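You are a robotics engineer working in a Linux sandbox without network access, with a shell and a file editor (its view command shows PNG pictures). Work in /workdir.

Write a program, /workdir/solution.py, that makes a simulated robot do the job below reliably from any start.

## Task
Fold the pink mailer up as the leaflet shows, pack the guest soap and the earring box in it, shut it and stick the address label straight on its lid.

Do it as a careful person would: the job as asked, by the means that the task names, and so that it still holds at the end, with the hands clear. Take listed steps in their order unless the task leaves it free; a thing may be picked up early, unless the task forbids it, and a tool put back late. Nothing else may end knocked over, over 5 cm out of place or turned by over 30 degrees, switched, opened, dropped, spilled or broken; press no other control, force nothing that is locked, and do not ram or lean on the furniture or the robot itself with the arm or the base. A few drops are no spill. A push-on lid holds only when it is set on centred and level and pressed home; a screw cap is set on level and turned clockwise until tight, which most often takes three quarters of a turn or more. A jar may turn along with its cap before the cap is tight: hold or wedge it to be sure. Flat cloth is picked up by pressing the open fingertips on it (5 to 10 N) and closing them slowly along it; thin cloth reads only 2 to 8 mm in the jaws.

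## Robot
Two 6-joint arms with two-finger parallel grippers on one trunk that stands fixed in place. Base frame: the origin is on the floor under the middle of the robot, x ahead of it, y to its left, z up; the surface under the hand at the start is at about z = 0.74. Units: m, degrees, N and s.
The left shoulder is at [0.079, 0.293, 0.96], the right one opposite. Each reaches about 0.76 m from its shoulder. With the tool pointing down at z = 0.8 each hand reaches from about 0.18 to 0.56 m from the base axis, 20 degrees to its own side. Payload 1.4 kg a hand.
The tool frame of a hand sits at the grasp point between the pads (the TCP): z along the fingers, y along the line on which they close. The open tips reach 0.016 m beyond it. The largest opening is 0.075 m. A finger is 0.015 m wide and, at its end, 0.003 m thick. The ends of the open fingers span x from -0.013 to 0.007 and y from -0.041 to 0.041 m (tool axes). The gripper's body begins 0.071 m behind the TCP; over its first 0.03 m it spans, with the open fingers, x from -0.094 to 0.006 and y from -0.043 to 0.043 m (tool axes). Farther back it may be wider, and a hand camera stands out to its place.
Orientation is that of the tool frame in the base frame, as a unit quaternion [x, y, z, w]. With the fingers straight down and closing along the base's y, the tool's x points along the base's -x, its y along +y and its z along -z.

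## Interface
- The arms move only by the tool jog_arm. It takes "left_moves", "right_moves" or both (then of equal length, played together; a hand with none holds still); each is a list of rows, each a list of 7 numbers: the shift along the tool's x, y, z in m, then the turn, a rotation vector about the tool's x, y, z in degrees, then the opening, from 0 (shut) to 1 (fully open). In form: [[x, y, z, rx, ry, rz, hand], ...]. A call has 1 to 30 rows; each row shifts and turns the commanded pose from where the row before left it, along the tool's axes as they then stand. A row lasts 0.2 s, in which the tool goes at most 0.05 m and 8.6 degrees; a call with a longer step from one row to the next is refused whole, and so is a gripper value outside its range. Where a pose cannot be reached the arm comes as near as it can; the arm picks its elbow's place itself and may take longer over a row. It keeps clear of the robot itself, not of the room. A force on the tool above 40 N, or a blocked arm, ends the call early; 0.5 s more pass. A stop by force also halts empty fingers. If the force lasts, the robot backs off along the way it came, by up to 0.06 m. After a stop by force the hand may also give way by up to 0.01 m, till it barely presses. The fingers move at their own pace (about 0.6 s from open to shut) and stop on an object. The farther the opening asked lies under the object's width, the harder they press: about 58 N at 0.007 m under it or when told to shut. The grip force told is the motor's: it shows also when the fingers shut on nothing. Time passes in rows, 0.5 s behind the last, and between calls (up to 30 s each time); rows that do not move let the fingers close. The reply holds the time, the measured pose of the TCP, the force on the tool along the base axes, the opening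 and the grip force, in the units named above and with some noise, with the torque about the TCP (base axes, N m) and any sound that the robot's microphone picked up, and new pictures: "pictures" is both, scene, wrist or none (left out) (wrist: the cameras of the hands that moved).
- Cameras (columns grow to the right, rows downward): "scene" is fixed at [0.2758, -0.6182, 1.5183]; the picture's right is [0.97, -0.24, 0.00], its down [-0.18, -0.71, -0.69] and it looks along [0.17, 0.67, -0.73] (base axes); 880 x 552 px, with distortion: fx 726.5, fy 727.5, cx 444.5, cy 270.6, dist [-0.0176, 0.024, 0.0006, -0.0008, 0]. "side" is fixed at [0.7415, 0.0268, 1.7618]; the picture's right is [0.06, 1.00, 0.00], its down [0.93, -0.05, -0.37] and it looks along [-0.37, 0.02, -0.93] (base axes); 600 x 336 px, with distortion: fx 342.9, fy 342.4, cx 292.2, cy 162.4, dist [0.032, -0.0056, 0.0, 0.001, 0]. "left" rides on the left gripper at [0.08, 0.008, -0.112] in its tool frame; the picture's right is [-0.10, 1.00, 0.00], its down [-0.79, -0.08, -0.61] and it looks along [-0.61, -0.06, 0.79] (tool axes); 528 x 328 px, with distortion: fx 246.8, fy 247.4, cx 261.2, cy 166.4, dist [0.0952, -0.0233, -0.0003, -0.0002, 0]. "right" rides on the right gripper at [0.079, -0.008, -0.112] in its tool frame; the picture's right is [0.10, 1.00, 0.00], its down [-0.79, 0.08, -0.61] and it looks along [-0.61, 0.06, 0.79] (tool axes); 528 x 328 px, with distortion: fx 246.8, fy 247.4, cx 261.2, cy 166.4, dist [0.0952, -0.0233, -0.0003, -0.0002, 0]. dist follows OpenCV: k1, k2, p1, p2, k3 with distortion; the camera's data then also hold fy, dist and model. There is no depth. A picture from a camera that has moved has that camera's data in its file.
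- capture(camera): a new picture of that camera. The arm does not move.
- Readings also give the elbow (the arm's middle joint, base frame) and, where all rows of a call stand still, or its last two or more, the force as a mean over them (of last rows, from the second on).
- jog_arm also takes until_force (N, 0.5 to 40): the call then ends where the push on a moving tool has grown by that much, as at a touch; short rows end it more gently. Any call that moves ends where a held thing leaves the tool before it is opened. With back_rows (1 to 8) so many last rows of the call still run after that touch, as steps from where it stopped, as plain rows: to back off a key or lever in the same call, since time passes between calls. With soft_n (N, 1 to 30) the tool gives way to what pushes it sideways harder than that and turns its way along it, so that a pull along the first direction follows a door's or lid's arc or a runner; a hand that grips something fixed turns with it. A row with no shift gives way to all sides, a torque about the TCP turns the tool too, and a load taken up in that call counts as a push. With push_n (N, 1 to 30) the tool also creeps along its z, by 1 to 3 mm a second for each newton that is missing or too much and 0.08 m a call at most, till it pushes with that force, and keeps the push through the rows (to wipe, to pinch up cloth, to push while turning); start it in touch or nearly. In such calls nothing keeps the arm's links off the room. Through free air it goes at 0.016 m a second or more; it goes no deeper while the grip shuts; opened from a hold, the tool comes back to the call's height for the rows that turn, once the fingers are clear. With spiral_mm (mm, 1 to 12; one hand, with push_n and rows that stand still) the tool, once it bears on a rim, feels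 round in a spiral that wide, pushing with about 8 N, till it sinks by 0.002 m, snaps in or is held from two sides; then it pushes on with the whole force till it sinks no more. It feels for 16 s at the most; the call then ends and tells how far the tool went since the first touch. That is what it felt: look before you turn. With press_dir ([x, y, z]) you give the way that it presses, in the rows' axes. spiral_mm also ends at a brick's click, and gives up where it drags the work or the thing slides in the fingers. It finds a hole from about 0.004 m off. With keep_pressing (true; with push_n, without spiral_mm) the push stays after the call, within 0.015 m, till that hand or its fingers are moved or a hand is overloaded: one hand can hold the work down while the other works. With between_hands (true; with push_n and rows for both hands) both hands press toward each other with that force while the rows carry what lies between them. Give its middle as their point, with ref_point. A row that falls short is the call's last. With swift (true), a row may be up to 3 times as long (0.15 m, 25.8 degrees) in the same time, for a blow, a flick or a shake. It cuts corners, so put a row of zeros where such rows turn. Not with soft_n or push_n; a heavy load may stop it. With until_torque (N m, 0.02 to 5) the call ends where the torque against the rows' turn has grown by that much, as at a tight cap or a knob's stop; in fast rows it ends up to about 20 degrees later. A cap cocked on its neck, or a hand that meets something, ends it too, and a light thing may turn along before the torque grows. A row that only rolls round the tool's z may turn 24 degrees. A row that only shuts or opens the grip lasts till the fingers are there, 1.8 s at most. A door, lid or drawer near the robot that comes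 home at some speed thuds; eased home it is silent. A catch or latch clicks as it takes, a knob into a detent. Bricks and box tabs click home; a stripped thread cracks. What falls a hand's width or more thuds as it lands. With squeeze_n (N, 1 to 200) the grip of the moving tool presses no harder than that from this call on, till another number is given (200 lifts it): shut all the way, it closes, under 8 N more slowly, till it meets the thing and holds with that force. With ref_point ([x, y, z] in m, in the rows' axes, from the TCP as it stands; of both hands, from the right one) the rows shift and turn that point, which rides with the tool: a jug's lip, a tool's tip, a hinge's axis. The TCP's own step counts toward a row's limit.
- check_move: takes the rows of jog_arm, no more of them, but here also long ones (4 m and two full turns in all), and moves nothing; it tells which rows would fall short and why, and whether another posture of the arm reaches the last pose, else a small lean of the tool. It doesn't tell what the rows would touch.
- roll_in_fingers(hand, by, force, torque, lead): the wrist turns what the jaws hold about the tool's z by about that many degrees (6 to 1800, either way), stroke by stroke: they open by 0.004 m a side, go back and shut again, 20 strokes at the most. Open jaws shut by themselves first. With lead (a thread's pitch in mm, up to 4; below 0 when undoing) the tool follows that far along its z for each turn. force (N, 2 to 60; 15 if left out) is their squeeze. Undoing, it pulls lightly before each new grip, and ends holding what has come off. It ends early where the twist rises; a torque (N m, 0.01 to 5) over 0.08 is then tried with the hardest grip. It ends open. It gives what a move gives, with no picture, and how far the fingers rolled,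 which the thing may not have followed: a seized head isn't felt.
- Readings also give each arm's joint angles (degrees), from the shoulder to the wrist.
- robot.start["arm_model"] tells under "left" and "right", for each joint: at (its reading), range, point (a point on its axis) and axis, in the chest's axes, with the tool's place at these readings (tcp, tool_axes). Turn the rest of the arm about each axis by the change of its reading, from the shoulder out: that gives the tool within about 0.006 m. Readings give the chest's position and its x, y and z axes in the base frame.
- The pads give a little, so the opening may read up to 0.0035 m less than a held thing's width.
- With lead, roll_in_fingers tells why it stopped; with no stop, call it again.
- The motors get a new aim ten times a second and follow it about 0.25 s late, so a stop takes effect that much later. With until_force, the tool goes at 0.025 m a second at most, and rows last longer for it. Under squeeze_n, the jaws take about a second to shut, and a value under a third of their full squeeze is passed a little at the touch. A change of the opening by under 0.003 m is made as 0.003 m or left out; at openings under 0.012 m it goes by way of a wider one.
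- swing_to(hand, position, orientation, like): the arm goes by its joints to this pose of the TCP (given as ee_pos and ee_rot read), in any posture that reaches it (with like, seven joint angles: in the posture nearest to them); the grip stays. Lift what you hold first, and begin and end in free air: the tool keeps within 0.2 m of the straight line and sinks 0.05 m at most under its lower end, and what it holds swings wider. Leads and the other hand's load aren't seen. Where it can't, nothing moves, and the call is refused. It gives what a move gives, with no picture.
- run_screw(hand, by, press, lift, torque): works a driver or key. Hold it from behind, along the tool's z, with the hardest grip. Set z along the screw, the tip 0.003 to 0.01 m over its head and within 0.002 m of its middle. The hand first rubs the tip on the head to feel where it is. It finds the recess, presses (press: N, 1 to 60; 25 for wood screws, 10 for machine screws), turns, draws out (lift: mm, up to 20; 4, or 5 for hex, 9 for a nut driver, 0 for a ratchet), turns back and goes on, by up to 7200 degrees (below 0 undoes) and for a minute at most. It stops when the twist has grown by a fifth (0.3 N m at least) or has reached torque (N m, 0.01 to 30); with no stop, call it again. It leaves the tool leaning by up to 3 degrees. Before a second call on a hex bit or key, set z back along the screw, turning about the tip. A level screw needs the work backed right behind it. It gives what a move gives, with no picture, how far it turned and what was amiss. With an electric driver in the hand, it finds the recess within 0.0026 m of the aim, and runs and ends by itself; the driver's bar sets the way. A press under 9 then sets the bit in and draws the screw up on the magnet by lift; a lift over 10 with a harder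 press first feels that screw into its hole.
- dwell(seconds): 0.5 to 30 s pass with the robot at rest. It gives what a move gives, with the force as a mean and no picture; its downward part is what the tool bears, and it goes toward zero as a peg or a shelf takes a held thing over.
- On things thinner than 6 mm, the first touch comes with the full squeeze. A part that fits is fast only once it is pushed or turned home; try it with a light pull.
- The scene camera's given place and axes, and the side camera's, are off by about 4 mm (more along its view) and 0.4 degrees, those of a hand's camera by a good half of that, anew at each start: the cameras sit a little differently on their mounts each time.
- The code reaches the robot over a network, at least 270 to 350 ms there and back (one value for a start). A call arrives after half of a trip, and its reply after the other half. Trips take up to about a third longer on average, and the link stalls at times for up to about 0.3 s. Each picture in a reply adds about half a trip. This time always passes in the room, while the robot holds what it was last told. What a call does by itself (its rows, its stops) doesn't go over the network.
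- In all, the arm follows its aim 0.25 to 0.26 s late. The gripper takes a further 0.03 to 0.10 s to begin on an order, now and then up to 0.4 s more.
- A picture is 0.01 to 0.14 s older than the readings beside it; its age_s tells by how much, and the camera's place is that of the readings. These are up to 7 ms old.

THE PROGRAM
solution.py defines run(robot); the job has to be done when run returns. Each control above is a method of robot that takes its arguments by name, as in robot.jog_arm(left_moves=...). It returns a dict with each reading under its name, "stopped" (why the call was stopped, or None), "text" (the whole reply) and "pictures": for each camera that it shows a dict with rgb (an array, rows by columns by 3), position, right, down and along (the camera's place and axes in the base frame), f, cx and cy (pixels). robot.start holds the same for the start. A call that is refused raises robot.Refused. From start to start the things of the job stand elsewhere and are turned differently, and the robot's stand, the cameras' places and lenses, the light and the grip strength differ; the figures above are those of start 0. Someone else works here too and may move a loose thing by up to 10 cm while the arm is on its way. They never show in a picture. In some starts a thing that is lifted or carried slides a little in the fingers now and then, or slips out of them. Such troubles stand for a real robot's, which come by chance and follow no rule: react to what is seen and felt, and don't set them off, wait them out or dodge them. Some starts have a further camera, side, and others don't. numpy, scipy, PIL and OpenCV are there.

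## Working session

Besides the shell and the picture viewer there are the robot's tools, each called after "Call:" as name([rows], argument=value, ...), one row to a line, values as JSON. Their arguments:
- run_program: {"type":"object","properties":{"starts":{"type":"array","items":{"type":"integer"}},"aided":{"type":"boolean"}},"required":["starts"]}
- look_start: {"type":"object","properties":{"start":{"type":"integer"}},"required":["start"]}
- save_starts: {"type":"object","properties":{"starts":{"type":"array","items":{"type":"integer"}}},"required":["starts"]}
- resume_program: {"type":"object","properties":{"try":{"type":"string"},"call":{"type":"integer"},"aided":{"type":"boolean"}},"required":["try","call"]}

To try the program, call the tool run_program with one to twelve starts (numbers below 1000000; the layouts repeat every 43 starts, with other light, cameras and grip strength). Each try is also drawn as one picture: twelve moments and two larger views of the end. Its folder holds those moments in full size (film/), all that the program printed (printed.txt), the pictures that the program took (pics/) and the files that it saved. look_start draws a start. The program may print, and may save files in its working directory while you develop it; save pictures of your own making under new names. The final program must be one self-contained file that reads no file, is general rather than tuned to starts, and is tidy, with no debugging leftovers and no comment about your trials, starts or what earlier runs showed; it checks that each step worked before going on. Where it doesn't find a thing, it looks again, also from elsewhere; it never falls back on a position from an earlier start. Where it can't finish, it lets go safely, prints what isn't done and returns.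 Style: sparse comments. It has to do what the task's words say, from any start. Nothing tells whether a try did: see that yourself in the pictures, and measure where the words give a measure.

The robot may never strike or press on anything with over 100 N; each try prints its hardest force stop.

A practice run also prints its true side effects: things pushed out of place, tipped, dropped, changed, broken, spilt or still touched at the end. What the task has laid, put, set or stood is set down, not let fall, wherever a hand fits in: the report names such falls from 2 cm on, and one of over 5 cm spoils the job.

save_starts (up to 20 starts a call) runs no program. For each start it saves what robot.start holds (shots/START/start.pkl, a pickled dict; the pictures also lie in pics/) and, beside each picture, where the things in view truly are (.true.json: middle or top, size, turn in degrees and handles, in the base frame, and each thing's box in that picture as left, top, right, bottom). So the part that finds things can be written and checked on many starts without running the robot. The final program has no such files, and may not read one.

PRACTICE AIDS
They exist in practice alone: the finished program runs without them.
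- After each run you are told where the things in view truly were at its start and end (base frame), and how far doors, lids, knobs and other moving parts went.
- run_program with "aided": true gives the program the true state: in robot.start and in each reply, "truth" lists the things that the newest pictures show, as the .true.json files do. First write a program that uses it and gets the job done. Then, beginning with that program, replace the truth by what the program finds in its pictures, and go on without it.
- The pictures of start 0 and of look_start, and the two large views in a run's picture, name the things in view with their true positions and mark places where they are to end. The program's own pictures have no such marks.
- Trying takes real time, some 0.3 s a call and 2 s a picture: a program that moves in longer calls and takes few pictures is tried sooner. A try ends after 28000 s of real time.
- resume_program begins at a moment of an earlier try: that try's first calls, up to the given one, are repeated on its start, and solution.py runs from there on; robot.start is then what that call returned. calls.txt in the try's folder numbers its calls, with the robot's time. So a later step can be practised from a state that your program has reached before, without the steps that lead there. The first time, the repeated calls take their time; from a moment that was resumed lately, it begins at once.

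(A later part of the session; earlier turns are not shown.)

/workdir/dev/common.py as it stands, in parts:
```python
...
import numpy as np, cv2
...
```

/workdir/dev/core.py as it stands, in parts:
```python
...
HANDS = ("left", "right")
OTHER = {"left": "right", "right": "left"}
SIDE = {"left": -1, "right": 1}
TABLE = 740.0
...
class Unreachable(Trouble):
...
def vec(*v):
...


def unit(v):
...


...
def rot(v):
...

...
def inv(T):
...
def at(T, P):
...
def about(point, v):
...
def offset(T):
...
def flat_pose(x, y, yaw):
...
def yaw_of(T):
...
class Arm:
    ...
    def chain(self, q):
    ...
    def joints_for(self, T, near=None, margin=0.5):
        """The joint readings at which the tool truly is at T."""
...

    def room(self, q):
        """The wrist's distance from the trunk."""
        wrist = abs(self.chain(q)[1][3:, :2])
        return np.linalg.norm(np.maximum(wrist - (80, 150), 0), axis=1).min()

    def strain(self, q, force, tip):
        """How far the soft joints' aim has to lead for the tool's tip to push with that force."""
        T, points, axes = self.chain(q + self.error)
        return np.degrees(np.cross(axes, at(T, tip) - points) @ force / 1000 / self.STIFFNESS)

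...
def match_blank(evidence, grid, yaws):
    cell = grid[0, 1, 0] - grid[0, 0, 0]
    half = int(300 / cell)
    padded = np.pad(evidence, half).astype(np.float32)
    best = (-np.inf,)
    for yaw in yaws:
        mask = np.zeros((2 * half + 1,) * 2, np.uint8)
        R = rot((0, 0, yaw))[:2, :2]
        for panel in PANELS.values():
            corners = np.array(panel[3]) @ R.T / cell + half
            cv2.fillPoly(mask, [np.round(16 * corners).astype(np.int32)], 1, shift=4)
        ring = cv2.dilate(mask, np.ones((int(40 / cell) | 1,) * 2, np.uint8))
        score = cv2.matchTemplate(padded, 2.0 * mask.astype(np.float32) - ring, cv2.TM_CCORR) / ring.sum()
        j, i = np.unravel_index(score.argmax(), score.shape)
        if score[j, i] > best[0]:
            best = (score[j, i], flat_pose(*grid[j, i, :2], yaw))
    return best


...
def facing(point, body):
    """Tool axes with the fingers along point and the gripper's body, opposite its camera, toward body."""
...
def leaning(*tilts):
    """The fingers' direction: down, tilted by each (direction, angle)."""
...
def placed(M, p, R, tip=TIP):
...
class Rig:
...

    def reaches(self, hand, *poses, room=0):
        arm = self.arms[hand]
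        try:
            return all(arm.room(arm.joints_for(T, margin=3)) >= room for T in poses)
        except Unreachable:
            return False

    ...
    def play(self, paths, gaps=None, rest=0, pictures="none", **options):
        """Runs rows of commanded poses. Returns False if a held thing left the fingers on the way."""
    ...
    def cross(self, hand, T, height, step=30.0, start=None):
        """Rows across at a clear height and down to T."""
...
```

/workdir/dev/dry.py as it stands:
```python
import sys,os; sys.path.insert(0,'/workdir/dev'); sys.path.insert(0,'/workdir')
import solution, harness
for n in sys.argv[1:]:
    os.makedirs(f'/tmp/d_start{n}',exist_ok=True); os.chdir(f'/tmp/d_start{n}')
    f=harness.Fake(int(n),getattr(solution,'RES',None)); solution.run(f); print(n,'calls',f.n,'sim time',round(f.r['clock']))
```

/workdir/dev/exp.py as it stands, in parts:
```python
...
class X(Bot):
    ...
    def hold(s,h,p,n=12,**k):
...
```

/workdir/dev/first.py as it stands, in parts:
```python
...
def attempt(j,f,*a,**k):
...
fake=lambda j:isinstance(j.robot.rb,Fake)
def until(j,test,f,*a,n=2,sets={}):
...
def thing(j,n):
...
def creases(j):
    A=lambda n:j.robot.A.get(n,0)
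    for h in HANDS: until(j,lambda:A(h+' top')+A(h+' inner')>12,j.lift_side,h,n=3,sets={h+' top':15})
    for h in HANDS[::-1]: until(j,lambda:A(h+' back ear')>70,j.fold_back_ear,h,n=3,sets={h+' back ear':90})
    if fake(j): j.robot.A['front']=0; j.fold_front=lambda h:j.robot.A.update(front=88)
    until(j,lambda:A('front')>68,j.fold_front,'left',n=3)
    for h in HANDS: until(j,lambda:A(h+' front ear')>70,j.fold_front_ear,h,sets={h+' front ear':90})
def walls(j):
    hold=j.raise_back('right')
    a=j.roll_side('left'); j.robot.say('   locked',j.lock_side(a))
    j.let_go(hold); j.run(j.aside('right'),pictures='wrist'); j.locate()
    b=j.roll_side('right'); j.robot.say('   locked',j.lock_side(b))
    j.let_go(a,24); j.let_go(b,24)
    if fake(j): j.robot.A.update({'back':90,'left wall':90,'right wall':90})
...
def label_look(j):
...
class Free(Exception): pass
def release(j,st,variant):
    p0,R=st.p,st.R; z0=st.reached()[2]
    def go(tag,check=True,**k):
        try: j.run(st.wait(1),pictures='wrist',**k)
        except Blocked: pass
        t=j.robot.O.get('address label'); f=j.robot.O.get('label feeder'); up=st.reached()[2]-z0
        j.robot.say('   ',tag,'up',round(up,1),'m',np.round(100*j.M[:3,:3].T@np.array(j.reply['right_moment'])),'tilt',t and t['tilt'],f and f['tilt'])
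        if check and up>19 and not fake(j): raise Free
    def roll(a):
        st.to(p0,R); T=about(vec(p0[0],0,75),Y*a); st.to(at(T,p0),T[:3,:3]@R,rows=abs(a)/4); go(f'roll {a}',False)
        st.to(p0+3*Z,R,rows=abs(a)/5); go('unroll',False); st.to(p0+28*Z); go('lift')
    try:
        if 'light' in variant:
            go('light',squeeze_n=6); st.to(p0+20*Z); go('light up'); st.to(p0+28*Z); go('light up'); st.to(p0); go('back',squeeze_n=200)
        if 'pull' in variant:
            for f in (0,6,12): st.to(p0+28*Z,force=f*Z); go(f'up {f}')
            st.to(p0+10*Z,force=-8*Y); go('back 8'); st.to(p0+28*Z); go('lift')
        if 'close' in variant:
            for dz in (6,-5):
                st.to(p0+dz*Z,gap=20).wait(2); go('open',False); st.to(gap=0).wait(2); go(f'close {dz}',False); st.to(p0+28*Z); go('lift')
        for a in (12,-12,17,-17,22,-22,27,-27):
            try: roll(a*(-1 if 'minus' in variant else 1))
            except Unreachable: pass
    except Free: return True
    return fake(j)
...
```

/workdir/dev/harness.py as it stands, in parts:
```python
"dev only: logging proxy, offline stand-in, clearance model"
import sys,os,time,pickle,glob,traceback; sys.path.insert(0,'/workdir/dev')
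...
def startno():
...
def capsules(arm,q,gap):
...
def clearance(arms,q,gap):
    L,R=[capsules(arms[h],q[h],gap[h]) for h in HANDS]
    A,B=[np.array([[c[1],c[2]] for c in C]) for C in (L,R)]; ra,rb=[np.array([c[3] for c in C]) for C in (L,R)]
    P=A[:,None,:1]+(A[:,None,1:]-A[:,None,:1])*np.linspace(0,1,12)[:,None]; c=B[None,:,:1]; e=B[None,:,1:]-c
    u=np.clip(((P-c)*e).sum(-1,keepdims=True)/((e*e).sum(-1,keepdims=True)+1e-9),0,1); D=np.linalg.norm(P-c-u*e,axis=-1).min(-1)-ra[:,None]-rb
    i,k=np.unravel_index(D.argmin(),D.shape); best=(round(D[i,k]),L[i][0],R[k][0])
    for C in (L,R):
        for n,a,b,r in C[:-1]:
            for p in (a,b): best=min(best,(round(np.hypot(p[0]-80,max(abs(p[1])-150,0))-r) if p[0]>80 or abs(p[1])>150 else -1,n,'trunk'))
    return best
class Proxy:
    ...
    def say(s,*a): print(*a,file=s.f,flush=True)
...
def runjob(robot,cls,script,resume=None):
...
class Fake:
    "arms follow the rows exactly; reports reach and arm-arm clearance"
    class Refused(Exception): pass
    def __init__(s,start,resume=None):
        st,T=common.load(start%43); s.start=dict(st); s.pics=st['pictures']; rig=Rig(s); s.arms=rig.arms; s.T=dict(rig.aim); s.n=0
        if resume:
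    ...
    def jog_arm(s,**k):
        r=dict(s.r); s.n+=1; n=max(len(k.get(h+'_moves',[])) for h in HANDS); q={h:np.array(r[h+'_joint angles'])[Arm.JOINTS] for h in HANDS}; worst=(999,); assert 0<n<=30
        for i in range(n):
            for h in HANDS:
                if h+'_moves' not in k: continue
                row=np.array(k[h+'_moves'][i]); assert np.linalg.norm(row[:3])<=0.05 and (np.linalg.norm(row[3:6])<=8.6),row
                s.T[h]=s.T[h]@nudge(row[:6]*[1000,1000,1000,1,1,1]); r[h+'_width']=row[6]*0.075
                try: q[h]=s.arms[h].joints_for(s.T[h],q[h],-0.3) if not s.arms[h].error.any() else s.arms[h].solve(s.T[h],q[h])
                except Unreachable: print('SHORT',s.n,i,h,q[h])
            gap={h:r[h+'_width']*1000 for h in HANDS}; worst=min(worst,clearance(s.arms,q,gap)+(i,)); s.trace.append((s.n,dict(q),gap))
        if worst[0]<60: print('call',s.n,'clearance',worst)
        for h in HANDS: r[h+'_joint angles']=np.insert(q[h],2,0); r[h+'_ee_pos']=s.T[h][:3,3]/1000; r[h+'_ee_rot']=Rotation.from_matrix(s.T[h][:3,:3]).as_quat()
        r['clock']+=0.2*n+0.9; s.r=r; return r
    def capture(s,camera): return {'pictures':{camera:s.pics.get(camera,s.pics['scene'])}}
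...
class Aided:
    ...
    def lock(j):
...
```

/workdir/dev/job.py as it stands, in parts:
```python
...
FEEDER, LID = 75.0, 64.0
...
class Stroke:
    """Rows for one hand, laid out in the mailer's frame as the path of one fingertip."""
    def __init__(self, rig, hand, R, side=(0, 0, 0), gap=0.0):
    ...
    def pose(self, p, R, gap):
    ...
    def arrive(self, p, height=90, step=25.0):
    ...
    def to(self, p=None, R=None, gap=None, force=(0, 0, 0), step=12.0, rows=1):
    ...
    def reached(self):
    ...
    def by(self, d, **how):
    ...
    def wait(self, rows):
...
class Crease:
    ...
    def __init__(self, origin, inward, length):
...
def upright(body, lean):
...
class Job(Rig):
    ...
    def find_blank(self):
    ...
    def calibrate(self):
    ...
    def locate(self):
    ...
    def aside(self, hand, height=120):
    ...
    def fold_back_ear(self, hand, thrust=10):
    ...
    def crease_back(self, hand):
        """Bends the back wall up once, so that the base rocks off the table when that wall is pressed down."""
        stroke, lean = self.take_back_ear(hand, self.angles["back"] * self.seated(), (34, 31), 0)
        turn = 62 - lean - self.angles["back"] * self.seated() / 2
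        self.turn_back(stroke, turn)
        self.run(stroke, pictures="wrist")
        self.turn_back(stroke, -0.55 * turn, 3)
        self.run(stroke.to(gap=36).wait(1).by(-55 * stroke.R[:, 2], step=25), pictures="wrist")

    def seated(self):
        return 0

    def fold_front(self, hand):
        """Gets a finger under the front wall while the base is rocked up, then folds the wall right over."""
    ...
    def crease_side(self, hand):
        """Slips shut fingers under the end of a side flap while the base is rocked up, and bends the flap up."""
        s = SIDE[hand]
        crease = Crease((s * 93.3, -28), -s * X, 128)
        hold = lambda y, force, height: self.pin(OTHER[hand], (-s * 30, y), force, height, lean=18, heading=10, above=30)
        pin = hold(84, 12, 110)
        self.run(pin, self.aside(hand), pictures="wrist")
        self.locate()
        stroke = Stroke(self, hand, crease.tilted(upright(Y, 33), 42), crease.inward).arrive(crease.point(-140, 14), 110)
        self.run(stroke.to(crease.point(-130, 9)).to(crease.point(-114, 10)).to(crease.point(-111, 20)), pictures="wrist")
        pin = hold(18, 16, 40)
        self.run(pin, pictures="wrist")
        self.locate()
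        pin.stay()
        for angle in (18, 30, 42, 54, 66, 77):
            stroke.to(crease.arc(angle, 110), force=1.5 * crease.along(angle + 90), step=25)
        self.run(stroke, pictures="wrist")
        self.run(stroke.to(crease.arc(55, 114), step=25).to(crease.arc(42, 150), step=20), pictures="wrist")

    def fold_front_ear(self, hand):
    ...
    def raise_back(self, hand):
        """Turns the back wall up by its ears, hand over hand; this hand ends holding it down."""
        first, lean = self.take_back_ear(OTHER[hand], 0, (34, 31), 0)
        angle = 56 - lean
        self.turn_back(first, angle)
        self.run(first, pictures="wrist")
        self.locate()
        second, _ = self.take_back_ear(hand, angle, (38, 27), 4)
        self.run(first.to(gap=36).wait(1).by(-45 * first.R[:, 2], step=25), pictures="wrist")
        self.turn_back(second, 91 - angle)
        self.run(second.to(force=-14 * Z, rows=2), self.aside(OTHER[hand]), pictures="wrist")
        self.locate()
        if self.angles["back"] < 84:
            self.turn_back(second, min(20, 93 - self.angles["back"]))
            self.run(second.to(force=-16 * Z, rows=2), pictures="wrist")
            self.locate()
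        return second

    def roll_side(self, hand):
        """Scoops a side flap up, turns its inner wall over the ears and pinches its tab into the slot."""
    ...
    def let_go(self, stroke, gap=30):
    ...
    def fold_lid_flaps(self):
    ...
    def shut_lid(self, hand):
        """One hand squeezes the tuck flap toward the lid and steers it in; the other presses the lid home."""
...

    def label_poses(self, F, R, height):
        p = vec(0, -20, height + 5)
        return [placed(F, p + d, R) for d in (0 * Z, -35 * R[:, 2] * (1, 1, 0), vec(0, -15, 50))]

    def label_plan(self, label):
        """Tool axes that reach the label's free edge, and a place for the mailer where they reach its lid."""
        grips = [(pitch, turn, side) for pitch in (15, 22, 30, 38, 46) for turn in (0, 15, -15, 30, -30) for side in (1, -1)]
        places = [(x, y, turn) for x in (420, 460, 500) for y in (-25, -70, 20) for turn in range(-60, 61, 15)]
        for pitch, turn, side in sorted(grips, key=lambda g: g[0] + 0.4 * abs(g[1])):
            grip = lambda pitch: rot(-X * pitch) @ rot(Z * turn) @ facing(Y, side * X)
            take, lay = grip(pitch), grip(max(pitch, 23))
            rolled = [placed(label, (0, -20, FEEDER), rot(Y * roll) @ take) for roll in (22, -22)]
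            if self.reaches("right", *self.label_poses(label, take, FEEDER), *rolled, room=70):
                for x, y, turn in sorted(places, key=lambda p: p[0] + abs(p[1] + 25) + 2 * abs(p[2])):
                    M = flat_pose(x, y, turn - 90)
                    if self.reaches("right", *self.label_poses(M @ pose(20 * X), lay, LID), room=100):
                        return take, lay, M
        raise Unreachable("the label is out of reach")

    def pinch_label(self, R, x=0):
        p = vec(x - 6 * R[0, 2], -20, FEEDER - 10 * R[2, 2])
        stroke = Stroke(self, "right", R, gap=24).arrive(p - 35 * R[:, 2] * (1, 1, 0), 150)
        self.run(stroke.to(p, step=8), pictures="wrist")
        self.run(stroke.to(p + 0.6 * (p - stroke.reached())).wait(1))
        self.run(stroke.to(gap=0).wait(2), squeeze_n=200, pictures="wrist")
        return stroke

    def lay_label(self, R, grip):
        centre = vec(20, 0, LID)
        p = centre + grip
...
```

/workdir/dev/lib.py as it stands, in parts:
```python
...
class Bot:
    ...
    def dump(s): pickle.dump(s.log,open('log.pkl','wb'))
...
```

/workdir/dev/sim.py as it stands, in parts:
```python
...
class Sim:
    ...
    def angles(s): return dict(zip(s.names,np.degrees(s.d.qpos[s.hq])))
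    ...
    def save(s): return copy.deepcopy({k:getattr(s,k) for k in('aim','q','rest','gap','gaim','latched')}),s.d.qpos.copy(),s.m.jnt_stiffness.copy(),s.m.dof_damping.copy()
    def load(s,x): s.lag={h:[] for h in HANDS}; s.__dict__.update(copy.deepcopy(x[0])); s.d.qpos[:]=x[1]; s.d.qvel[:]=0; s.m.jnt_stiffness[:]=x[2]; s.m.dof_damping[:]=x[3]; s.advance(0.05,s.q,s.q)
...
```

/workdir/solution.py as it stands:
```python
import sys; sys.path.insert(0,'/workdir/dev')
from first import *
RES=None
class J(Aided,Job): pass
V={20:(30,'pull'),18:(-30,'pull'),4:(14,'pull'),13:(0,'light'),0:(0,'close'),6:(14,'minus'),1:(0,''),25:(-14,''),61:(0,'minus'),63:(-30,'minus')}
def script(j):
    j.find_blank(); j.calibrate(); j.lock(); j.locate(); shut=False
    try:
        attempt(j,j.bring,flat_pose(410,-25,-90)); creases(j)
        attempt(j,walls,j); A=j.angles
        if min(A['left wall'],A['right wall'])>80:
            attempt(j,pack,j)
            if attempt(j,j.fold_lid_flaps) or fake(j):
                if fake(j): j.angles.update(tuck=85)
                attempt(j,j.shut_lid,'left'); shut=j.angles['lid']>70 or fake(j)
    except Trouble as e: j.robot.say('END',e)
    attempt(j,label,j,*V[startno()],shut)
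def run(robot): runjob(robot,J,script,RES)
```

View /workdir/out/a.png

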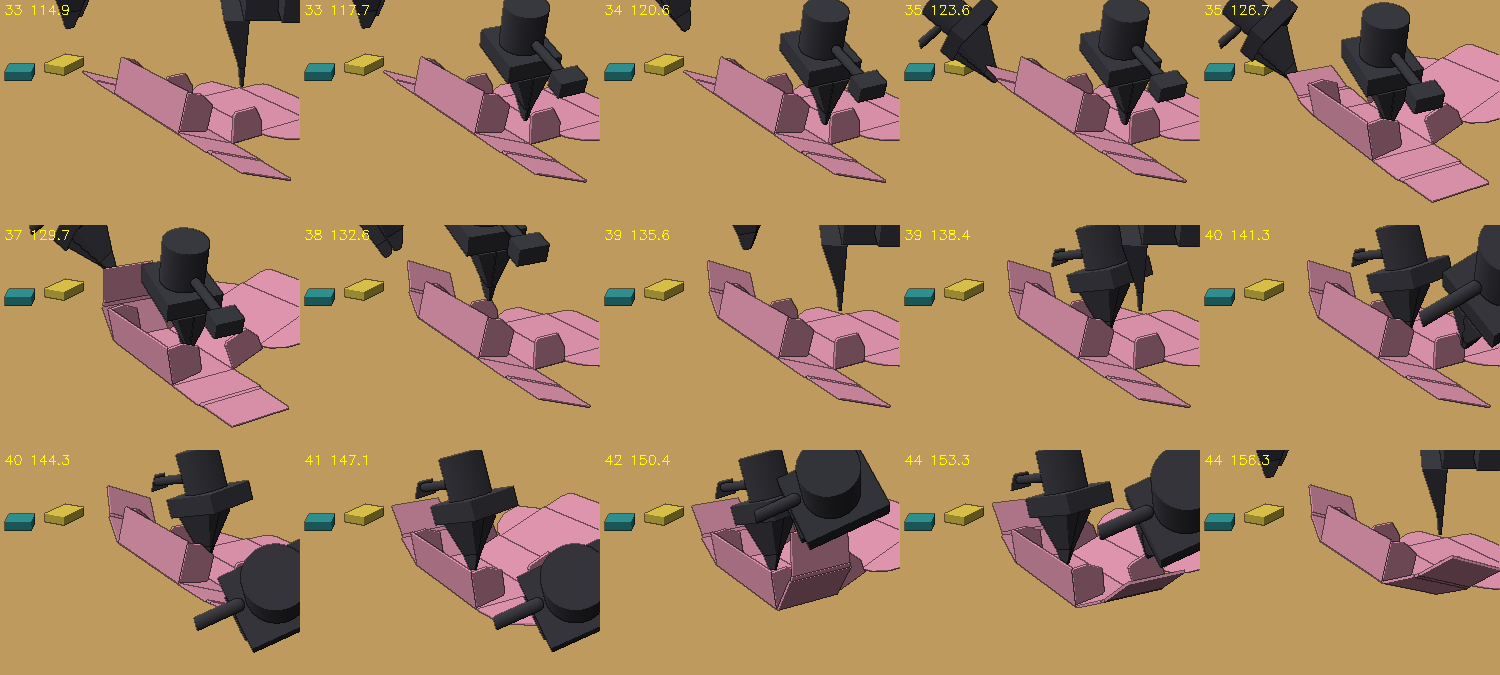

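```bash
cd /workdir; python3 - <<'E'
s=open('dev/job.py').read()
s=s.replace("force, height, lean=18, heading=10, above=30)","force, height, lean=18, tilt=-3, heading=10, above=30)").replace("pin = hold(18, 16, 40)","pin = hold(22, 16, 40)")
s=s.replace('''self.angles["back"] * self.seated(), (34, 31), 0)
        turn = 62 - lean - self.angles["back"] * self.seated() / 2''','''0, (34, 31), 0)
        turn = 62 - lean''').replace('''    def seated(self):
        return 0

''','')
a=s.index('    def label_poses'); b=s.index('    def lay_label')
s=s[:a]+'''    def label_poses(self, F, R, height):
        p = vec(-31 * np.sign(R[0, 0]), -20, height + 3)
        return [placed(F, p + d, R) for d in (0 * Z, -35 * R[:, 2] * (1, 1, 0), vec(0, -15, 50))]

    def label_plan(self, label):
        """Tool axes that reach the label's free edge, and a place for the mailer where they reach its lid."""
        grips = [(pitch, turn, side) for pitch in (15, 22, 30, 38, 46) for turn in (0, 15, -15, 30, -30) for side in (1, -1)]
        places = [(x, y, turn) for x in (420, 460, 500) for y in (-25, -70, 20) for turn in range(-60, 61, 15)]
        for pitch, turn, side in sorted(grips, key=lambda g: g[0] + 0.4 * abs(g[1])):
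            grip = lambda pitch: rot(-X * pitch) @ rot(Z * turn) @ facing(Y, side * X)
            take, lay = grip(pitch), grip(max(pitch, 23))
            if self.reaches("right", *self.label_poses(label, take, FEEDER), room=70):
                for x, y, turn in sorted(places, key=lambda p: p[0] + abs(p[1] + 25) + 2 * abs(p[2])):
                    M = flat_pose(x, y, turn - 90)
                    if self.reaches("right", *self.label_poses(M @ pose(20 * X), lay, LID), room=100):
                        return take, lay, M
        raise Unreachable("the label is out of reach")

    def pinch_label(self, R):
        p = vec(-31 * np.sign(R[0, 0]) - 6 * R[0, 2], -20, FEEDER - 10 * R[2, 2])
        stroke = Stroke(self, "right", R, gap=24).arrive(p - 35 * R[:, 2] * (1, 1, 0), 150)
        self.run(stroke.to(p, step=8), pictures="wrist")
        self.run(stroke.to(p + 0.6 * (p - stroke.reached())).wait(1))
        self.run(stroke.to(gap=0).wait(2), squeeze_n=200, pictures="wrist")
        return stroke

'''+s[b:]
open('dev/job.py','w').write(s)
s=open('dev/first.py').read()
a=s.index("    for h in HANDS: until(j,lambda:A(h+' top')"); b=s.index("def walls")
s=s[:a]+'''    for h in HANDS[::-1]: until(j,lambda:A(h+' back ear')>70,j.fold_back_ear,h,n=3,sets={h+' back ear':90})
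    until(j,lambda:A('back')>13,j.crease_back,'right',sets={'back':20})
    until(j,lambda:A('front')>68,j.fold_front,'left',n=3,sets={'front':80})
    for h in HANDS: until(j,lambda:A(h+' front ear')>70,j.fold_front_ear,h,sets={h+' front ear':90})
    for h in HANDS: until(j,lambda:A(h+' wall')>15,j.crease_side,h,n=3,sets={h+' wall':35})
'''+s[b:]
a=s.index("def release"); 
s=s[:a]+'''def release(j,st):
    p0,R=st.p,st.R; z0=st.reached()[2]
    def go(tag,check=True,**k):
        try: j.run(st.wait(1),pictures='wrist',**k)
        except Blocked: pass
        t=j.robot.O.get('address label'); f=j.robot.O.get('label feeder'); up=st.reached()[2]-z0
        j.robot.say('   ',tag,'up',round(up,1),'tilt',t and t['tilt'],f and f['tilt'])
        if check and up>19 and not fake(j): raise Free
    def roll(a):
        st.to(p0,R); T=about(vec(p0[0],0,75),Y*a); st.to(at(T,p0),T[:3,:3]@R,rows=abs(a)/4); go(f'roll {a}',False)
        st.to(p0+3*Z,R,rows=abs(a)/5); go('unroll',False); st.to(p0+28*Z); go('lift')
    try:
        st.to(p0+28*Z); go('up')
        for a in (12,-12,17,-17):
            try: roll(a)
            except Unreachable: pass
    except Free: return True
    return fake(j)
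def label(j,lay):
    take,layR,M=j.label_plan(thing(j,'address label')); j.robot.say('   plan',take[:,2]*10,take[:,0]*10,M[:2,3],round(yaw_of(M)))
    if lay: attempt(j,j.bring,M,60,LID)
    M,b=j.M,j.bias
    try:
        j.M=thing(j,'address label'); label_look(j)
        st=j.pinch_label(take); grip=st.p*(1,1,0)+3*Z
        free=release(j,st); j.robot.say('   FREE',free)
        if not free: j.run(st.to(grip+75*Z,take).to(gap=20).wait(2)); j.run(st.by(-50*Y),pictures='wrist'); return
        j.run(st.by(vec(0,-12,25)),pictures='wrist'); j.robot.capture(camera='scene')
    finally: j.M,j.bias=M,b
    if lay: j.lay_label(layR,grip)
'''
open('dev/first.py','w').write(s)
open('solution.py','w').write('''import sys; sys.path.insert(0,'/workdir/dev')
from first import *
RES=None
class J(Aided,Job): pass
V={20:(410,-10),18:(400,0),4:(420,20),13:(400,20),6:(420,0),1:(350,50),25:(350,20),0:(380,30),21:(430,-25),36:(430,0)}
def script(j):
    j.find_blank(); j.calibrate(); j.lock(); j.locate(); shut=False
    try:
        attempt(j,j.bring,flat_pose(*V[startno()],-90)); creases(j)
        attempt(j,walls,j); A=j.angles
        if min(A['left wall'],A['right wall'])>80:
            attempt(j,pack,j)
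            if attempt(j,j.fold_lid_flaps) or fake(j):
                if fake(j): j.angles.update(tuck=85)
                attempt(j,j.shut_lid,'left'); shut=j.angles['lid']>70 or fake(j)
    except Trouble as e: j.robot.say('END',e)
    attempt(j,label,j,shut)
def run(robot): runjob(robot,J,script,RES)
''')
E
for n in 20 1 25 0 4 36; do python3 dev/dry.py $n | grep -v "'fore', 'trunk'" | awk '{ if ($4+0<1000) print }' | sed 's/clearance//' | tr '\n' ';' | cut -c1-900; echo; grep -E 'TROUBLE|END' /tmp/d_start$n/log.txt | cut -c1-200; done
```

```text
call 34  (44, 'finger', 'body', 29);call 35  (44, 'finger', 'body', 0);call 36  (46, 'finger', 'body', 0);call 39  (45, 'body', 'finger', 29);call 40  (45, 'body', 'finger', 0);call 41  (47, 'body', 'finger', 0);call 87  (38, 'j4', 'body', 25);call 88  (37, 'j4', 'body', 0);call 112  (49, 'body', 'body', 0);20 calls 147 sim time 454;

TROUBLE fold_front the front wall did not come up ['fold_front:282']
TROUBLE carry a pose is out of reach
TROUBLE label a place is out of reach ['label:85', 'lay_label:564', 'aside:176', 'arrive:35']
call 13  (59, 'body', 'finger', 9);call 29  (32, 'j4', 'trunk', 12);call 30  (52, 'j4', 'trunk', 0);call 31  (53, 'j4', 'trunk', 0);call 34  (47, 'finger', 'body', 29);call 35  (48, 'finger', 'body', 0);call 36  (49, 'finger', 'body', 0);call 39  (43, 'body', 'body', 29);call 40  (43, 'body', 'body', 0);call 41  (45, 'body', 'body', 0);call 70  (30, 'cam', 'trunk', 0);call 72  (35, 'j4', 'trunk', 0);call 73  (37, 'cam', 'trunk', 0);call 74  (37, 'cam', 'trunk', 0);call 75  (37, 'cam', 'trunk', 0);call 76  (37, 'cam', 'trunk', 0);call 77  (37, 'cam', 'trunk', 0);call 78  (37, 'cam', 'trunk', 0);call 79  (37, 'cam', 'trunk', 0);call 80  (37, 'cam', 'trunk', 0);call 81  (34, 'cam', 'trunk', 0);call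 82  (15, 'cam', 'trunk', 7);call 83  (13, 'cam', 'trunk', 6);call 84  (13, 'cam', 'trunk', 0);call 87  (51, 'cam', 'trunk', 13);call 89  (51, 'cam', 'trunk', 11);call 92  (37, 'j4', 'body', 19);c

TROUBLE fold_front the front wall did not come up ['fold_front:282']
TROUBLE fold_lid_flaps a place is out of reach ['fold_lid_flaps:427', 'hold_lid:401', 'arrive:38', 'cross:596']
call 29  (33, 'j4', 'trunk', 12);call 34  (46, 'finger', 'body', 29);call 35  (46, 'body', 'body', 0);call 36  (48, 'finger', 'body', 0);call 39  (44, 'body', 'body', 29);call 40  (44, 'body', 'body', 0);call 41  (46, 'body', 'body', 0);call 70  (27, 'cam', 'trunk', 0);call 72  (32, 'j4', 'trunk', 0);call 73  (37, 'cam', 'trunk', 0);call 74  (37, 'cam', 'trunk', 0);call 75  (37, 'cam', 'trunk', 0);call 76  (37, 'cam', 'trunk', 0);call 77  (37, 'cam', 'trunk', 0);call 78  (37, 'cam', 'trunk', 0);call 79  (37, 'cam', 'trunk', 0);call 80  (37, 'cam', 'trunk', 0);call 81  (31, 'cam', 'trunk', 0);call 82  (8, 'cam', 'trunk', 6);call 83  (8, 'cam', 'trunk', 0);call 84  (8, 'cam', 'trunk', 0);call 87  (44, 'cam', 'trunk', 10);call 89  (51, 'cam', 'trunk', 11);call 93  (35, 'j4', 'body', 0);call 115  (55, 'j4', 'trunk', 3);call 116  (52, 'body', 'body', 9);call 117  (22, 'j4', 'trunk', 5);call 1

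TROUBLE fold_front the front wall did not come up ['fold_front:282']
TROUBLE label a place is out of reach ['label:85', 'lay_label:564', 'aside:176', 'arrive:35']
call 13  (59, 'body', 'finger', 10);call 34  (46, 'finger', 'body', 29);call 35  (46, 'finger', 'body', 0);call 36  (48, 'finger', 'body', 0);call 39  (44, 'body', 'finger', 29);call 40  (44, 'body', 'body', 0);call 41  (46, 'body', 'finger', 0);call 70  (52, 'cam', 'trunk', 0);call 82  (35, 'cam', 'trunk', 6);call 83  (35, 'cam', 'trunk', 0);call 84  (35, 'cam', 'trunk', 0);call 92  (38, 'j4', 'body', 24);call 93  (37, 'j4', 'body', 0);call 94  (37, 'j4', 'body', 7);call 116  (52, 'body', 'body', 9);call 117  (46, 'j4', 'trunk', 5);call 118  (46, 'j4', 'trunk', 0);call 119  (46, 'j4', 'trunk', 0);0 calls 152 sim time 473;

TROUBLE fold_front the front wall did not come up ['fold_front:282']
TROUBLE label a place is out of reach ['label:85', 'lay_label:564', 'aside:176', 'arrive:35']
call 14  (57, 'body', 'finger', 9);call 35  (45, 'finger', 'body', 29);call 36  (46, 'finger', 'body', 0);call 37  (47, 'finger', 'body', 0);call 40  (44, 'body', 'finger', 29);call 41  (44, 'body', 'finger', 0);call 42  (46, 'body', 'finger', 0);call 93  (40, 'j4', 'body', 16);call 94  (38, 'j4', 'body', 0);call 95  (39, 'j4', 'body', 7);call 117  (52, 'body', 'body', 9);call 118  (49, 'body', 'body', 0);call 150  (34, 'finger', 'tip', 11);call 151  (31, 'finger', 'tip', 1);call 154  (47, 'j4', 'trunk', 0);call 155  (31, 'body', 'finger', 26);call 156  (30, 'j4', 'body', 3);4 calls 157 sim time 489;

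TROUBLE fold_front the front wall did not come up ['fold_front:282']
36 calls 33 sim time 75;

TROUBLE bring a pose is out of reach ['bring:521', 'slide:494', 'arrive:38', 'cross:598']
TROUBLE fold_back_ear a flap is out of reach ['fold_back_ear:231', 'stance:195']
TROUBLE fold_back_ear a flap is out of reach ['fold_back_ear:231', 'stance:195']
TROUBLE crease_back a place is out of reach ['crease_back:251', 'take_back_ear:329', 'arrive:38', 'cross:596']
TROUBLE fold_front a place is out of reach ['fold_front:264', 'pin:169', 'eased:507']
TROUBLE fold_front_ear a place is out of reach ['fold_front_ear:309', 'pin:169', 'eased:507']
TROUBLE fold_front_ear a place is out of reach ['fold_front_ear:309', 'pin:169', 'eased:507']
TROUBLE crease_side a place is out of reach ['crease_side:293', '<lambda>:292', 'pin:169', 'eased:507']
TROUBLE crease_side a place is out of reach ['crease_side:293', '<lambda>:292', 'pin:169', 'eased:507']
TROUBLE walls a place is out of reach ['walls:30', 'raise_back:340', 'take_back_ear:329', 'arrive:38']
```

```bash
cd /workdir; cp solution.py /tmp/sol42.py; cat > /tmp/mk.py <<'E'
import sys; sys.path.insert(0,'/workdir/dev')
from harness import *
from job import *
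f=Fake(20); j=Job(f); rng=np.random.default_rng(0); P=[]
def trunk(arm,q):
    return min((round(np.hypot(max(p[0]-80,0),max(abs(p[1])-150,0))-r),n) for n,a,b,r in capsules(arm,q,40)[:-2] for p in (a,b))
while len(P)<260:
    h=HANDS[len(P)%2]; s=SIDE[h]; k=rng.integers(4)
    if k==0: R=rot(Y*s*rng.uniform(0,42))@upright(Y,rng.uniform(25,45)); p=(s*rng.uniform(50,200),0,rng.uniform(15,110))
    if k==1: R=upright(Y,rng.uniform(45,62)); p=(s*88,rng.uniform(0,50),rng.uniform(30,80))
    if k==2: R=rot(X*rng.uniform(0,30))@upright(-s*X,27); p=(s*rng.uniform(30,130),rng.uniform(-125,-20),rng.uniform(10,100))
    if k==3: R=facing(leaning((Y,rng.uniform(10,50))),vec(rng.normal(),rng.normal(),0)); p=(s*rng.uniform(-50,200),rng.uniform(-120,0),rng.uniform(10,200))
    T=placed(flat_pose(rng.uniform(250,370),rng.uniform(-40,100),-90),p,R)
    if not j.reaches(h,T,pose(80*X)@T): continue
    q=j.arms[h].joints_for(T); c=trunk(j.arms[h],q)
    if -70<c[0]<40: P.append((h,T,q,c))
pickle.dump(P,open('/workdir/dev/probe.pkl','wb')); print(np.histogram([p[3][0] for p in P],5))
E
python3 /tmp/mk.py; cat > solution.py <<'E'
import sys; sys.path.insert(0,'/workdir/dev')
from harness import *
from job import *
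def run(robot):
    j=Job(robot); j.M=flat_pose(450,0,-90); out=[]
    j.play({h:j.cross(h,placed(j.M,(s*300,-50,220),upright(unit((-s,1,0)),15)),TABLE+200) for h,s in SIDE.items()})
    for h,T,q,c in pickle.load(open('/workdir/dev/probe.pkl','rb')):
        way=[j.aim[h],pose(80*X)@T,T]; rows=[[*map(float,offset(inv(a)@b)/(1000,1000,1000,1,1,1)),0.5] for a,b in zip(way,way[1:])]
        try: r=robot.check_move(**{h+'_moves':rows}); out.append(r['text'])
        except robot.Refused as e: out.append('REF '+str(e))
    pickle.dump(out,open('probe_out.pkl','wb'))
E
```

```text
(array([23, 34, 49, 65, 89]), array([-38. , -22.6,  -7.2,   8.2,  23.6,  39. ]))
```

Call:
run_program(starts=[20], aided=true)

```text
start 20: the program ran to its end; ended at 96 s after 261 calls; force stops 0; side effects: none; picture: runs/042_start20/film.png
truly, at the start (base frame, m): pink mailer middle [0.438, 0.045, 0.741], turned -86.0 degrees; guest soap middle [0.679, 0.22, 0.749], turned 51.0 degrees; pink mailer inside top [0.442, 0.046, 0.743], turned -86.0 degrees; earring box middle [0.375, 0.306, 0.749], turned -77.0 degrees; address label middle [0.61, -0.24, 0.815], turned -64.0 degrees; pink mailer right front ear middle [0.365, -0.073, 0.741], turned to -0.0 degrees (shut 90.0, open 0.0); pink mailer front wall middle [0.356, 0.04, 0.741], turned to 0.0 degrees (shut 90.0, open 0.0); pink mailer left front ear middle [0.349, 0.152, 0.741], turned to -0.0 degrees (shut 90.0, open 0.0); pink mailer left inner wall middle [0.424, 0.236, 0.741], turned to -0.0 degrees (shut 90.0, open 0.0); pink mailer left wall top middle [0.426, 0.203, 0.741], turned to -0.0 degrees (shut 90.0, open 0.0); pink mailer left outer wall middle [0.429, 0.169, 0.741], turned to -0.0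 degrees (shut 90.0, open 0.0); pink mailer right outer wall middle [0.446, -0.078, 0.741], turned to -0.0 degrees (shut 90.0, open 0.0); pink mailer right wall top middle [0.449, -0.112, 0.741], turned to -0.0 degrees (shut 90.0, open 0.0); pink mailer right inner wall middle [0.451, -0.145, 0.741], turned to -0.0 degrees (shut 90.0, open 0.0); pink mailer left back ear middle [0.51, 0.163, 0.741], turned to 0.0 degrees (shut 90.0, open 0.0); pink mailer right back ear middle [0.526, -0.061, 0.741], turned to 0.0 degrees (shut 90.0, open 0.0)
truly, at the end (base frame, m): pink mailer middle [0.438, 0.045, 0.741], turned -86.0 degrees; guest soap middle [0.679, 0.22, 0.749], turned 51.0 degrees; pink mailer inside top [0.442, 0.046, 0.743], turned -86.0 degrees; earring box middle [0.375, 0.306, 0.749], turned -77.0 degrees; address label middle [0.61, -0.24, 0.815], turned -64.0 degrees; pink mailer left inner wall middle [0.424, 0.236, 0.741], turned to -0.0 degrees (shut 90.0, open 0.0); pink mailer left wall top middle [0.426, 0.203, 0.741], turned to -0.0 degrees (shut 90.0, open 0.0); pink mailer left outer wall middle [0.429, 0.169, 0.741], turned to -0.0 degrees (shut 90.0, open 0.0); pink mailer left front ear middle [0.349, 0.152, 0.741], turned to -0.0 degrees (shut 90.0, open 0.0); pink mailer right inner wall middle [0.451, -0.145, 0.741], turned to -0.0 degrees (shut 90.0, open 0.0); pink mailer left back ear middle [0.51, 0.163, 0.741], turned to 0.0 degrees (shut 90.0, open 0.0); pink mailer right wall top middle [0.449, -0.112, 0.741], turned to -0.0 degrees (shut 90.0, open 0.0); pink mailer right outer wall middle [0.446, -0.078, 0.741], turned to -0.0 degrees (shut 90.0, open 0.0); pink mailer right front ear middle [0.365, -0.073, 0.741], turned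 to -0.0 degrees (shut 90.0, open 0.0); pink mailer left lid wing middle [0.592, 0.161, 0.741], turned to 0.0 degrees (shut 90.0, open 0.0); label feeder middle [0.655, -0.218, 0.777], turned -64.0 degrees
truly, parts that move: pink mailer right front ear turns from 90 (shut) to 0 (open) degrees: -0 at the start, -0 to -0 on the way, -0 at the end; pink mailer front wall turns from 90 (shut) to 0 (open) degrees: 0 at the start, 0 to 0 on the way, 0 at the end; pink mailer left front ear turns from 90 (shut) to 0 (open) degrees: -0 at the start, -0 to -0 on the way, -0 at the end; pink mailer left inner wall turns from 90 (shut) to 0 (open) degrees: -0 at the start, -0 to -0 on the way, -0 at the end; pink mailer left wall top turns from 90 (shut) to 0 (open) degrees: -0 at the start, -0 to -0 on the way, -0 at the end; pink mailer left outer wall turns from 90 (shut) to 0 (open) degrees: -0 at the start, -0 to -0 on the way, -0 at the end; pink mailer right outer wall turns from 90 (shut) to 0 (open) degrees: -0 at the start, -0 to -0 on the way, -0 at the end; pink mailer right wall top turns from 90 (shut) to 0 (open) degrees: -0 at the start, -0 to -0 on the way, -0 at the end
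```

```bash
cd /workdir; cat > /tmp/an.py <<'E'
import sys; sys.path.insert(0,'/workdir/dev')
from harness import *
from job import *
f=Fake(20); j=Job(f)
P=pickle.load(open('dev/probe.pkl','rb')); O=pickle.load(open('runs/042_start20/probe_out.pkl','rb'))
import collections
print(collections.Counter(re.sub(r'[\d.]+','#',o)[:150] for o in O).most_common(8))
bad=np.array(['body' in o for o in O]); ok=np.array(['short' not in o or 'no row' in o.lower() for o in O])
for n in ('cam','j4','fore','body','motor','j5'):
    for nm,m in (('bad',bad),('ok',~bad)): print(n,nm,sorted(p[3][0] for p,b in zip(P,m) if b and p[3][1]==n))
E
python3 /tmp/an.py
```

```text
[("right hand would fall short: row # (row #: the arm would meet the robot's body; short by # m and # degrees; no clear posture reaches the last pose fro", 94), ("left hand would fall short: row # (row #: the arm would meet the robot's body; short by # m and # degrees; no clear posture reaches the last pose from", 89), ('every row is in reach', 59), ("right hand would fall short: row #, # (row #: the arm would meet the robot's body; short by # m and # degrees; no clear posture reaches the last pose ", 10), ("left hand would fall short: row #, # (row #: the arm would meet the robot's body; short by # m and # degrees; no clear posture reaches the last pose f", 8)]
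cam bad [-20, -20, -20, -19, -16, -8, -7, -6, -5, -2, -1, -1, -1, 0, 0, 1, 1, 4, 4, 6, 6, 8, 8, 8, 8, 9, 9, 9, 10, 10, 12, 12, 12, 13, 13, 14, 16, 17, 18, 18, 18, 18, 18, 19, 20, 20, 21, 21, 23, 23, 23, 23, 24, 24, 24, 25, 25, 28, 28, 28, 29, 29, 30, 30, 30, 31, 33, 33, 34, 34, 34, 34, 35, 35, 35, 35, 36, 36, 37, 37, 37, 37, 37, 37, 38, 38, 39]
cam ok [-20, -20, -20, -20, -20, -20, -20, -20, -20, -12, -11, -11, -10, -8, -4, 0, 4, 7, 8, 11, 12, 12, 12, 13, 15, 15, 17, 19, 19, 28, 29, 30, 32, 36, 37, 37, 37, 38, 39]
j4 bad [-38, -38, -38, -38, -38, -38, -38, -38, -34, -34, -25, -24, -23, -23, -22, -20, -19, -18, -17, -15, -14, -13, -12, -8, -8, -7, -6, -5, -4, -2, -2, -1, -1, -1, 0, 2, 3, 5, 5, 6, 7, 7, 8, 9, 11, 12, 12, 13, 13, 13, 14, 15, 15, 15, 16, 16, 18, 19, 20, 21, 21, 21, 21, 21, 22, 22, 23, 24, 24, 24, 25, 25, 26, 26, 29, 29, 30, 30, 30, 32, 32, 33, 33, 34, 34, 35, 35, 35, 35, 35, 36, 36, 36, 36, 36, 37, 37, 37, 37, 37, 37, 37, 38, 38, 39, 39, 39]
j4 ok [-38, -38, -38, -38, -38, -38, -38, -27, -21, -10, -2, 2, 8, 8, 11, 14, 28, 28, 37]
fore bad []
fore ok []
body bad [-9, -6, 5, 6, 15, 18, 33]
body ok [-24]
motor bad []
motor ok []
j5 bad []
j5 ok []
```

```bash
cd /workdir; cat >> /tmp/an.py <<'E'
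from scipy.optimize import differential_evolution
print(O[0]); print(O[1])
pts=[];rad=None
for h,T,q,c in P:
    C=capsules(j.arms[h],q,40)[:-1]; pts.append([a+(b-a)*s for n,a,b,r in C for s in (0,.5,1)]); rad=np.array([r for n,a,b,r in C for s in(0,.5,1)]); names=[n for n,a,b,r in C for s in(0,.5,1)]
pts=np.array(pts); pts[...,1]=abs(pts[...,1])
def clear(x):
    a,b,z0,z1=x; d=np.maximum(np.maximum(pts-(a,b,z1),(-1e3,-1e3,z0)-pts),0); return np.linalg.norm(d,axis=-1)-rad
def loss(x): c=clear(x[:4]).min(1)-x[4]; return np.log1p(np.exp(np.clip(np.where(bad,c,-c)/3,-50,50))).sum()
r=differential_evolution(loss,[(0,200),(0,250),(500,1000),(800,1400),(0,100)],seed=1,maxiter=60); print(r.x,r.fun); c=clear(r.x[:4]); m=c.min(1)-r.x[4]; print(((m<0)!=bad).sum(),[(round(m[i]),names[c[i].argmin()]) for i in np.where((m<0)!=bad)[0]])
im=np.full((500,1000,3),255,np.uint8)
for i in range(len(P)):
    k=c[i].argmin(); p=pts[i,k]; col=(255,0,0) if bad[i] else (0,160,0)
    cv2.circle(im,(int(p[0]-rad[k])*2+20,int(480-p[1]*1.3)),3,col,-1 if names[k]=='cam' else 1); cv2.circle(im,(int(p[0]-rad[k])*2+520,int(480-(p[2]-740)*1.2)),3,col,-1 if names[k]=='cam' else 1)
common.save('out/a.png',im)
E
python3 /tmp/an.py | tail -4 | cut -c1-700
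```

```text
every row is in reach
right hand would fall short: row 2 (row 2: the arm would meet the robot's body; short by 0.04 m and 0.0 degrees; no clear posture reaches the last pose from here)
[177.7 250.  636.2 860.8   2.1] 31.82815835721906
5 [(0, 'cam'), (-4, 'cam'), (57, 'tip'), (-4, 'cam'), (-13, 'body')]
```

View /workdir/out/a.png

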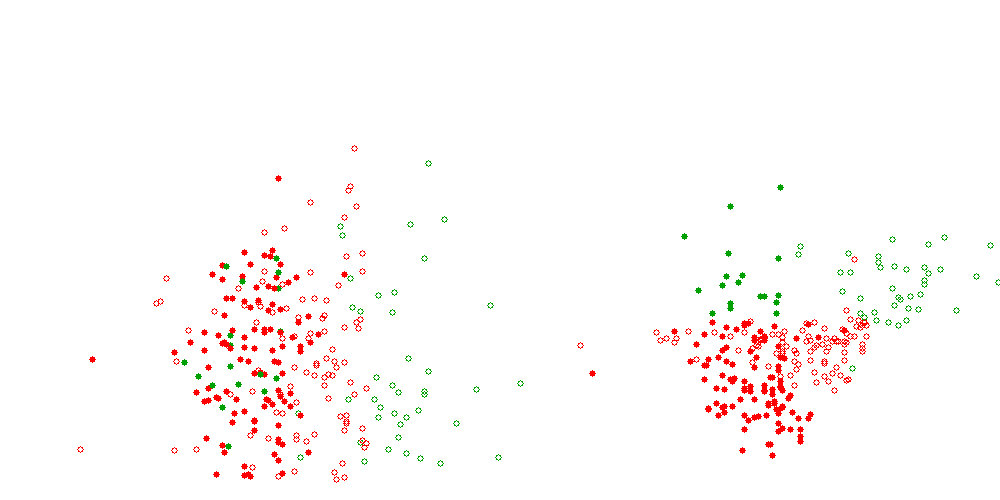

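```bash
cd /workdir; cp /tmp/sol42.py solution.py; python3 - <<'E'
s=open('dev/core.py').read()
a=s.index('    def room(self, q):'); b=s.index('    def strain(')
s=s[:a]+'''    def room(self, q):
        """How far the wrist, the gripper and its camera stay from the robot's own base."""
        T, points, _ = self.chain(q)
        parts = np.r_[points[3:], at(T, [(88, 0, -124), (-72, 24, -93), (-72, -24, -93)])]
        beyond = np.maximum(parts[:, [0, 2]] - (180, 863), 0)
        return (np.linalg.norm(beyond, axis=1) - (38, 36, 33, 20, 24, 24)).min()

'''+s[b:]
s=s.replace("def reaches(self, hand, *poses, room=0):","def reaches(self, hand, *poses, room=5):")
open('dev/core.py','w').write(s)
s=open('dev/harness.py').read()
a=s.index("    for C in (L,R):\n        for n,a,b,r in C[:-1]"); b=s.index("    return best")
s=s[:a]+"    for h in HANDS: best=min(best,(round(arms[h].room(q[h]))+25,h,'BASE'))\n"+s[b:]
s=s.replace("if worst[0]<60: print('call',s.n,'clearance',worst)","s.worst=min(s.worst,worst)\n        if worst[0]<s.warn: print('call',s.n,'clearance',worst)").replace("    class Refused(Exception): pass\n    def __init__(s,start,resume","    class Refused(Exception): pass\n    worst=(999,); warn=32\n    def __init__(s,start,resume")
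open('dev/harness.py','w').write(s)
s=open('dev/job.py').read()
s=s.replace("FEEDER), room=70)","FEEDER), room=10)").replace("lay, LID), room=100)","lay, LID), room=20)")
open('dev/job.py','w').write(s)
E
cat > dev/scan.py <<'E'
"kinematic feasibility of each op over work poses: scan.py ops xs ys [yaws]"
import sys; sys.path.insert(0,'/workdir/dev')
from harness import *
from job import *
from multiprocessing import Pool
class J(Job):
    def locate(j,*a,**k): pass
def sides(j,first):
    hold=j.raise_back(OTHER[first]); a=j.roll_side(first); j.let_go(hold); j.run(j.aside(OTHER[first])); b=j.roll_side(OTHER[first]); j.let_go(a,24); j.let_go(b,24)
W={'back':90,'left wall':35,'right wall':35,'front':80}
OPS={'bear':({},lambda j:[(j.fold_back_ear(h),j.clear()) for h in HANDS]),'cbackR':({},lambda j:j.crease_back('right')),'cbackL':({},lambda j:j.crease_back('left')),
 'frontL':({'front':0},lambda j:j.fold_front('left')),'frontR':({'front':0},lambda j:j.fold_front('right')),'fear':({'front':80},lambda j:[(j.fold_front_ear(h),j.clear()) for h in HANDS]),
 'cside':({},lambda j:[(j.crease_side(h),j.clear()) for h in HANDS]),'sidesL':(W,lambda j:sides(j,'left')),'sidesR':(W,lambda j:sides(j,'right')),
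 'flaps':({'back':87},lambda j:j.fold_lid_flaps()),'shutL':({'back':87,'tuck':85},lambda j:j.shut_lid('left')),'shutR':({'back':87,'tuck':85},lambda j:j.shut_lid('right'))}
class Ang(dict):
    def __getitem__(s,k):
        if k=='front' and dict.get(s,k)==0: s[k]=110; return 0
        return dict.get(s,k,0)
def one(a):
    op,x,y,yaw=a; f=Fake(20); f.warn=-999; j=J(f); j.M=flat_pose(x,y,yaw); j.angles=Ang(OPS[op][0])
    try: j.clear(); f.worst=(999,); OPS[op][1](j); j.clear(); w=f.worst
    except Trouble as e: return 'U:'+[f'{t.name[:9]}{t.lineno}' for t in traceback.extract_tb(e.__traceback__) if t.filename.endswith('job.py') and t.name not in('arrive','to','pin')][-1]
    return 'ok' if w[0]>=28 else f'{w[0]}{w[1][:3]}{w[2][:3]}'
if __name__=='__main__':
    xs,ys=eval(sys.argv[2]),eval(sys.argv[3])
    with Pool(2) as p:
        for op in sys.argv[1].split(','):
            for yaw in eval(sys.argv[4]) if len(sys.argv)>4 else (-90,):
                r=p.map(one,[(op,x,y,yaw) for x in xs for y in ys])
                for i,x in enumerate(xs): print(f'{op:7}{yaw} x{x}',*[f'{v:15}' for v in r[i*len(ys):(i+1)*len(ys)]])
E
export OMP_NUM_THREADS=1; time python3 dev/scan.py bear,cbackR,frontL,frontR,fear,cside,sidesL,sidesR "(350,380,410,450)" "(-60,0,50,100)"
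```

```text
bear   -90 x350 ok              ok              ok              ok             
bear   -90 x380 ok              ok              ok              ok             
bear   -90 x410 ok              ok              ok              ok             
bear   -90 x450 ok              ok              ok              ok             
cbackR -90 x350 ok              ok              ok              ok             
cbackR -90 x380 ok              ok              ok              ok             
cbackR -90 x410 ok              ok              ok              ok             
cbackR -90 x450 ok              ok              ok              U:take_back329 
frontL -90 x350 9lefBAS         9lefBAS         9lefBAS         9lefBAS        
frontL -90 x380 ok              ok              ok              ok             
frontL -90 x410 ok              ok              ok              ok             
frontL -90 x450 ok              ok              ok              ok             
frontR -90 x350 9rigBAS         9rigBAS         9rigBAS         9rigBAS        
frontR -90 x380 ok              ok              ok              ok             
frontR -90 x410 ok              ok              ok              ok             
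frontR -90 x450 ok              ok              ok              ok             
fear   -90 x350 17lefBAS        17lefBAS        17lefBAS        17lefBAS       
fear   -90 x380 ok              ok              ok              ok             
fear   -90 x410 ok              ok              ok              ok             
fear   -90 x450 ok              ok              ok              ok             
cside  -90 x350 5lefBAS         5lefBAS         5lefBAS         5lefBAS        
cside  -90 x380 ok              ok              ok              ok             
cside  -90 x410 ok              ok              U:<lambda>292   ok             
cside  -90 x450 ok              ok              U:<lambda>292   ok             
sidesL -90 x350 10lefBAS        10lefBAS        10lefBAS        U:aside176     
sidesL -90 x380 ok              ok              ok              ok             
sidesL -90 x410 ok              ok              ok              ok             
sidesL -90 x450 ok              ok              ok              ok             
sidesR -90 x350 U:aside176      10lefBAS        10lefBAS        10lefBAS       
sidesR -90 x380 ok              ok              ok              22lefBAS       
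sidesR -90 x410 ok              ok              ok              ok             
sidesR -90 x450 ok              ok              ok              U:take_back329 
real	0m27.582s
user	0m53.313s
sys	0m0.216s
```

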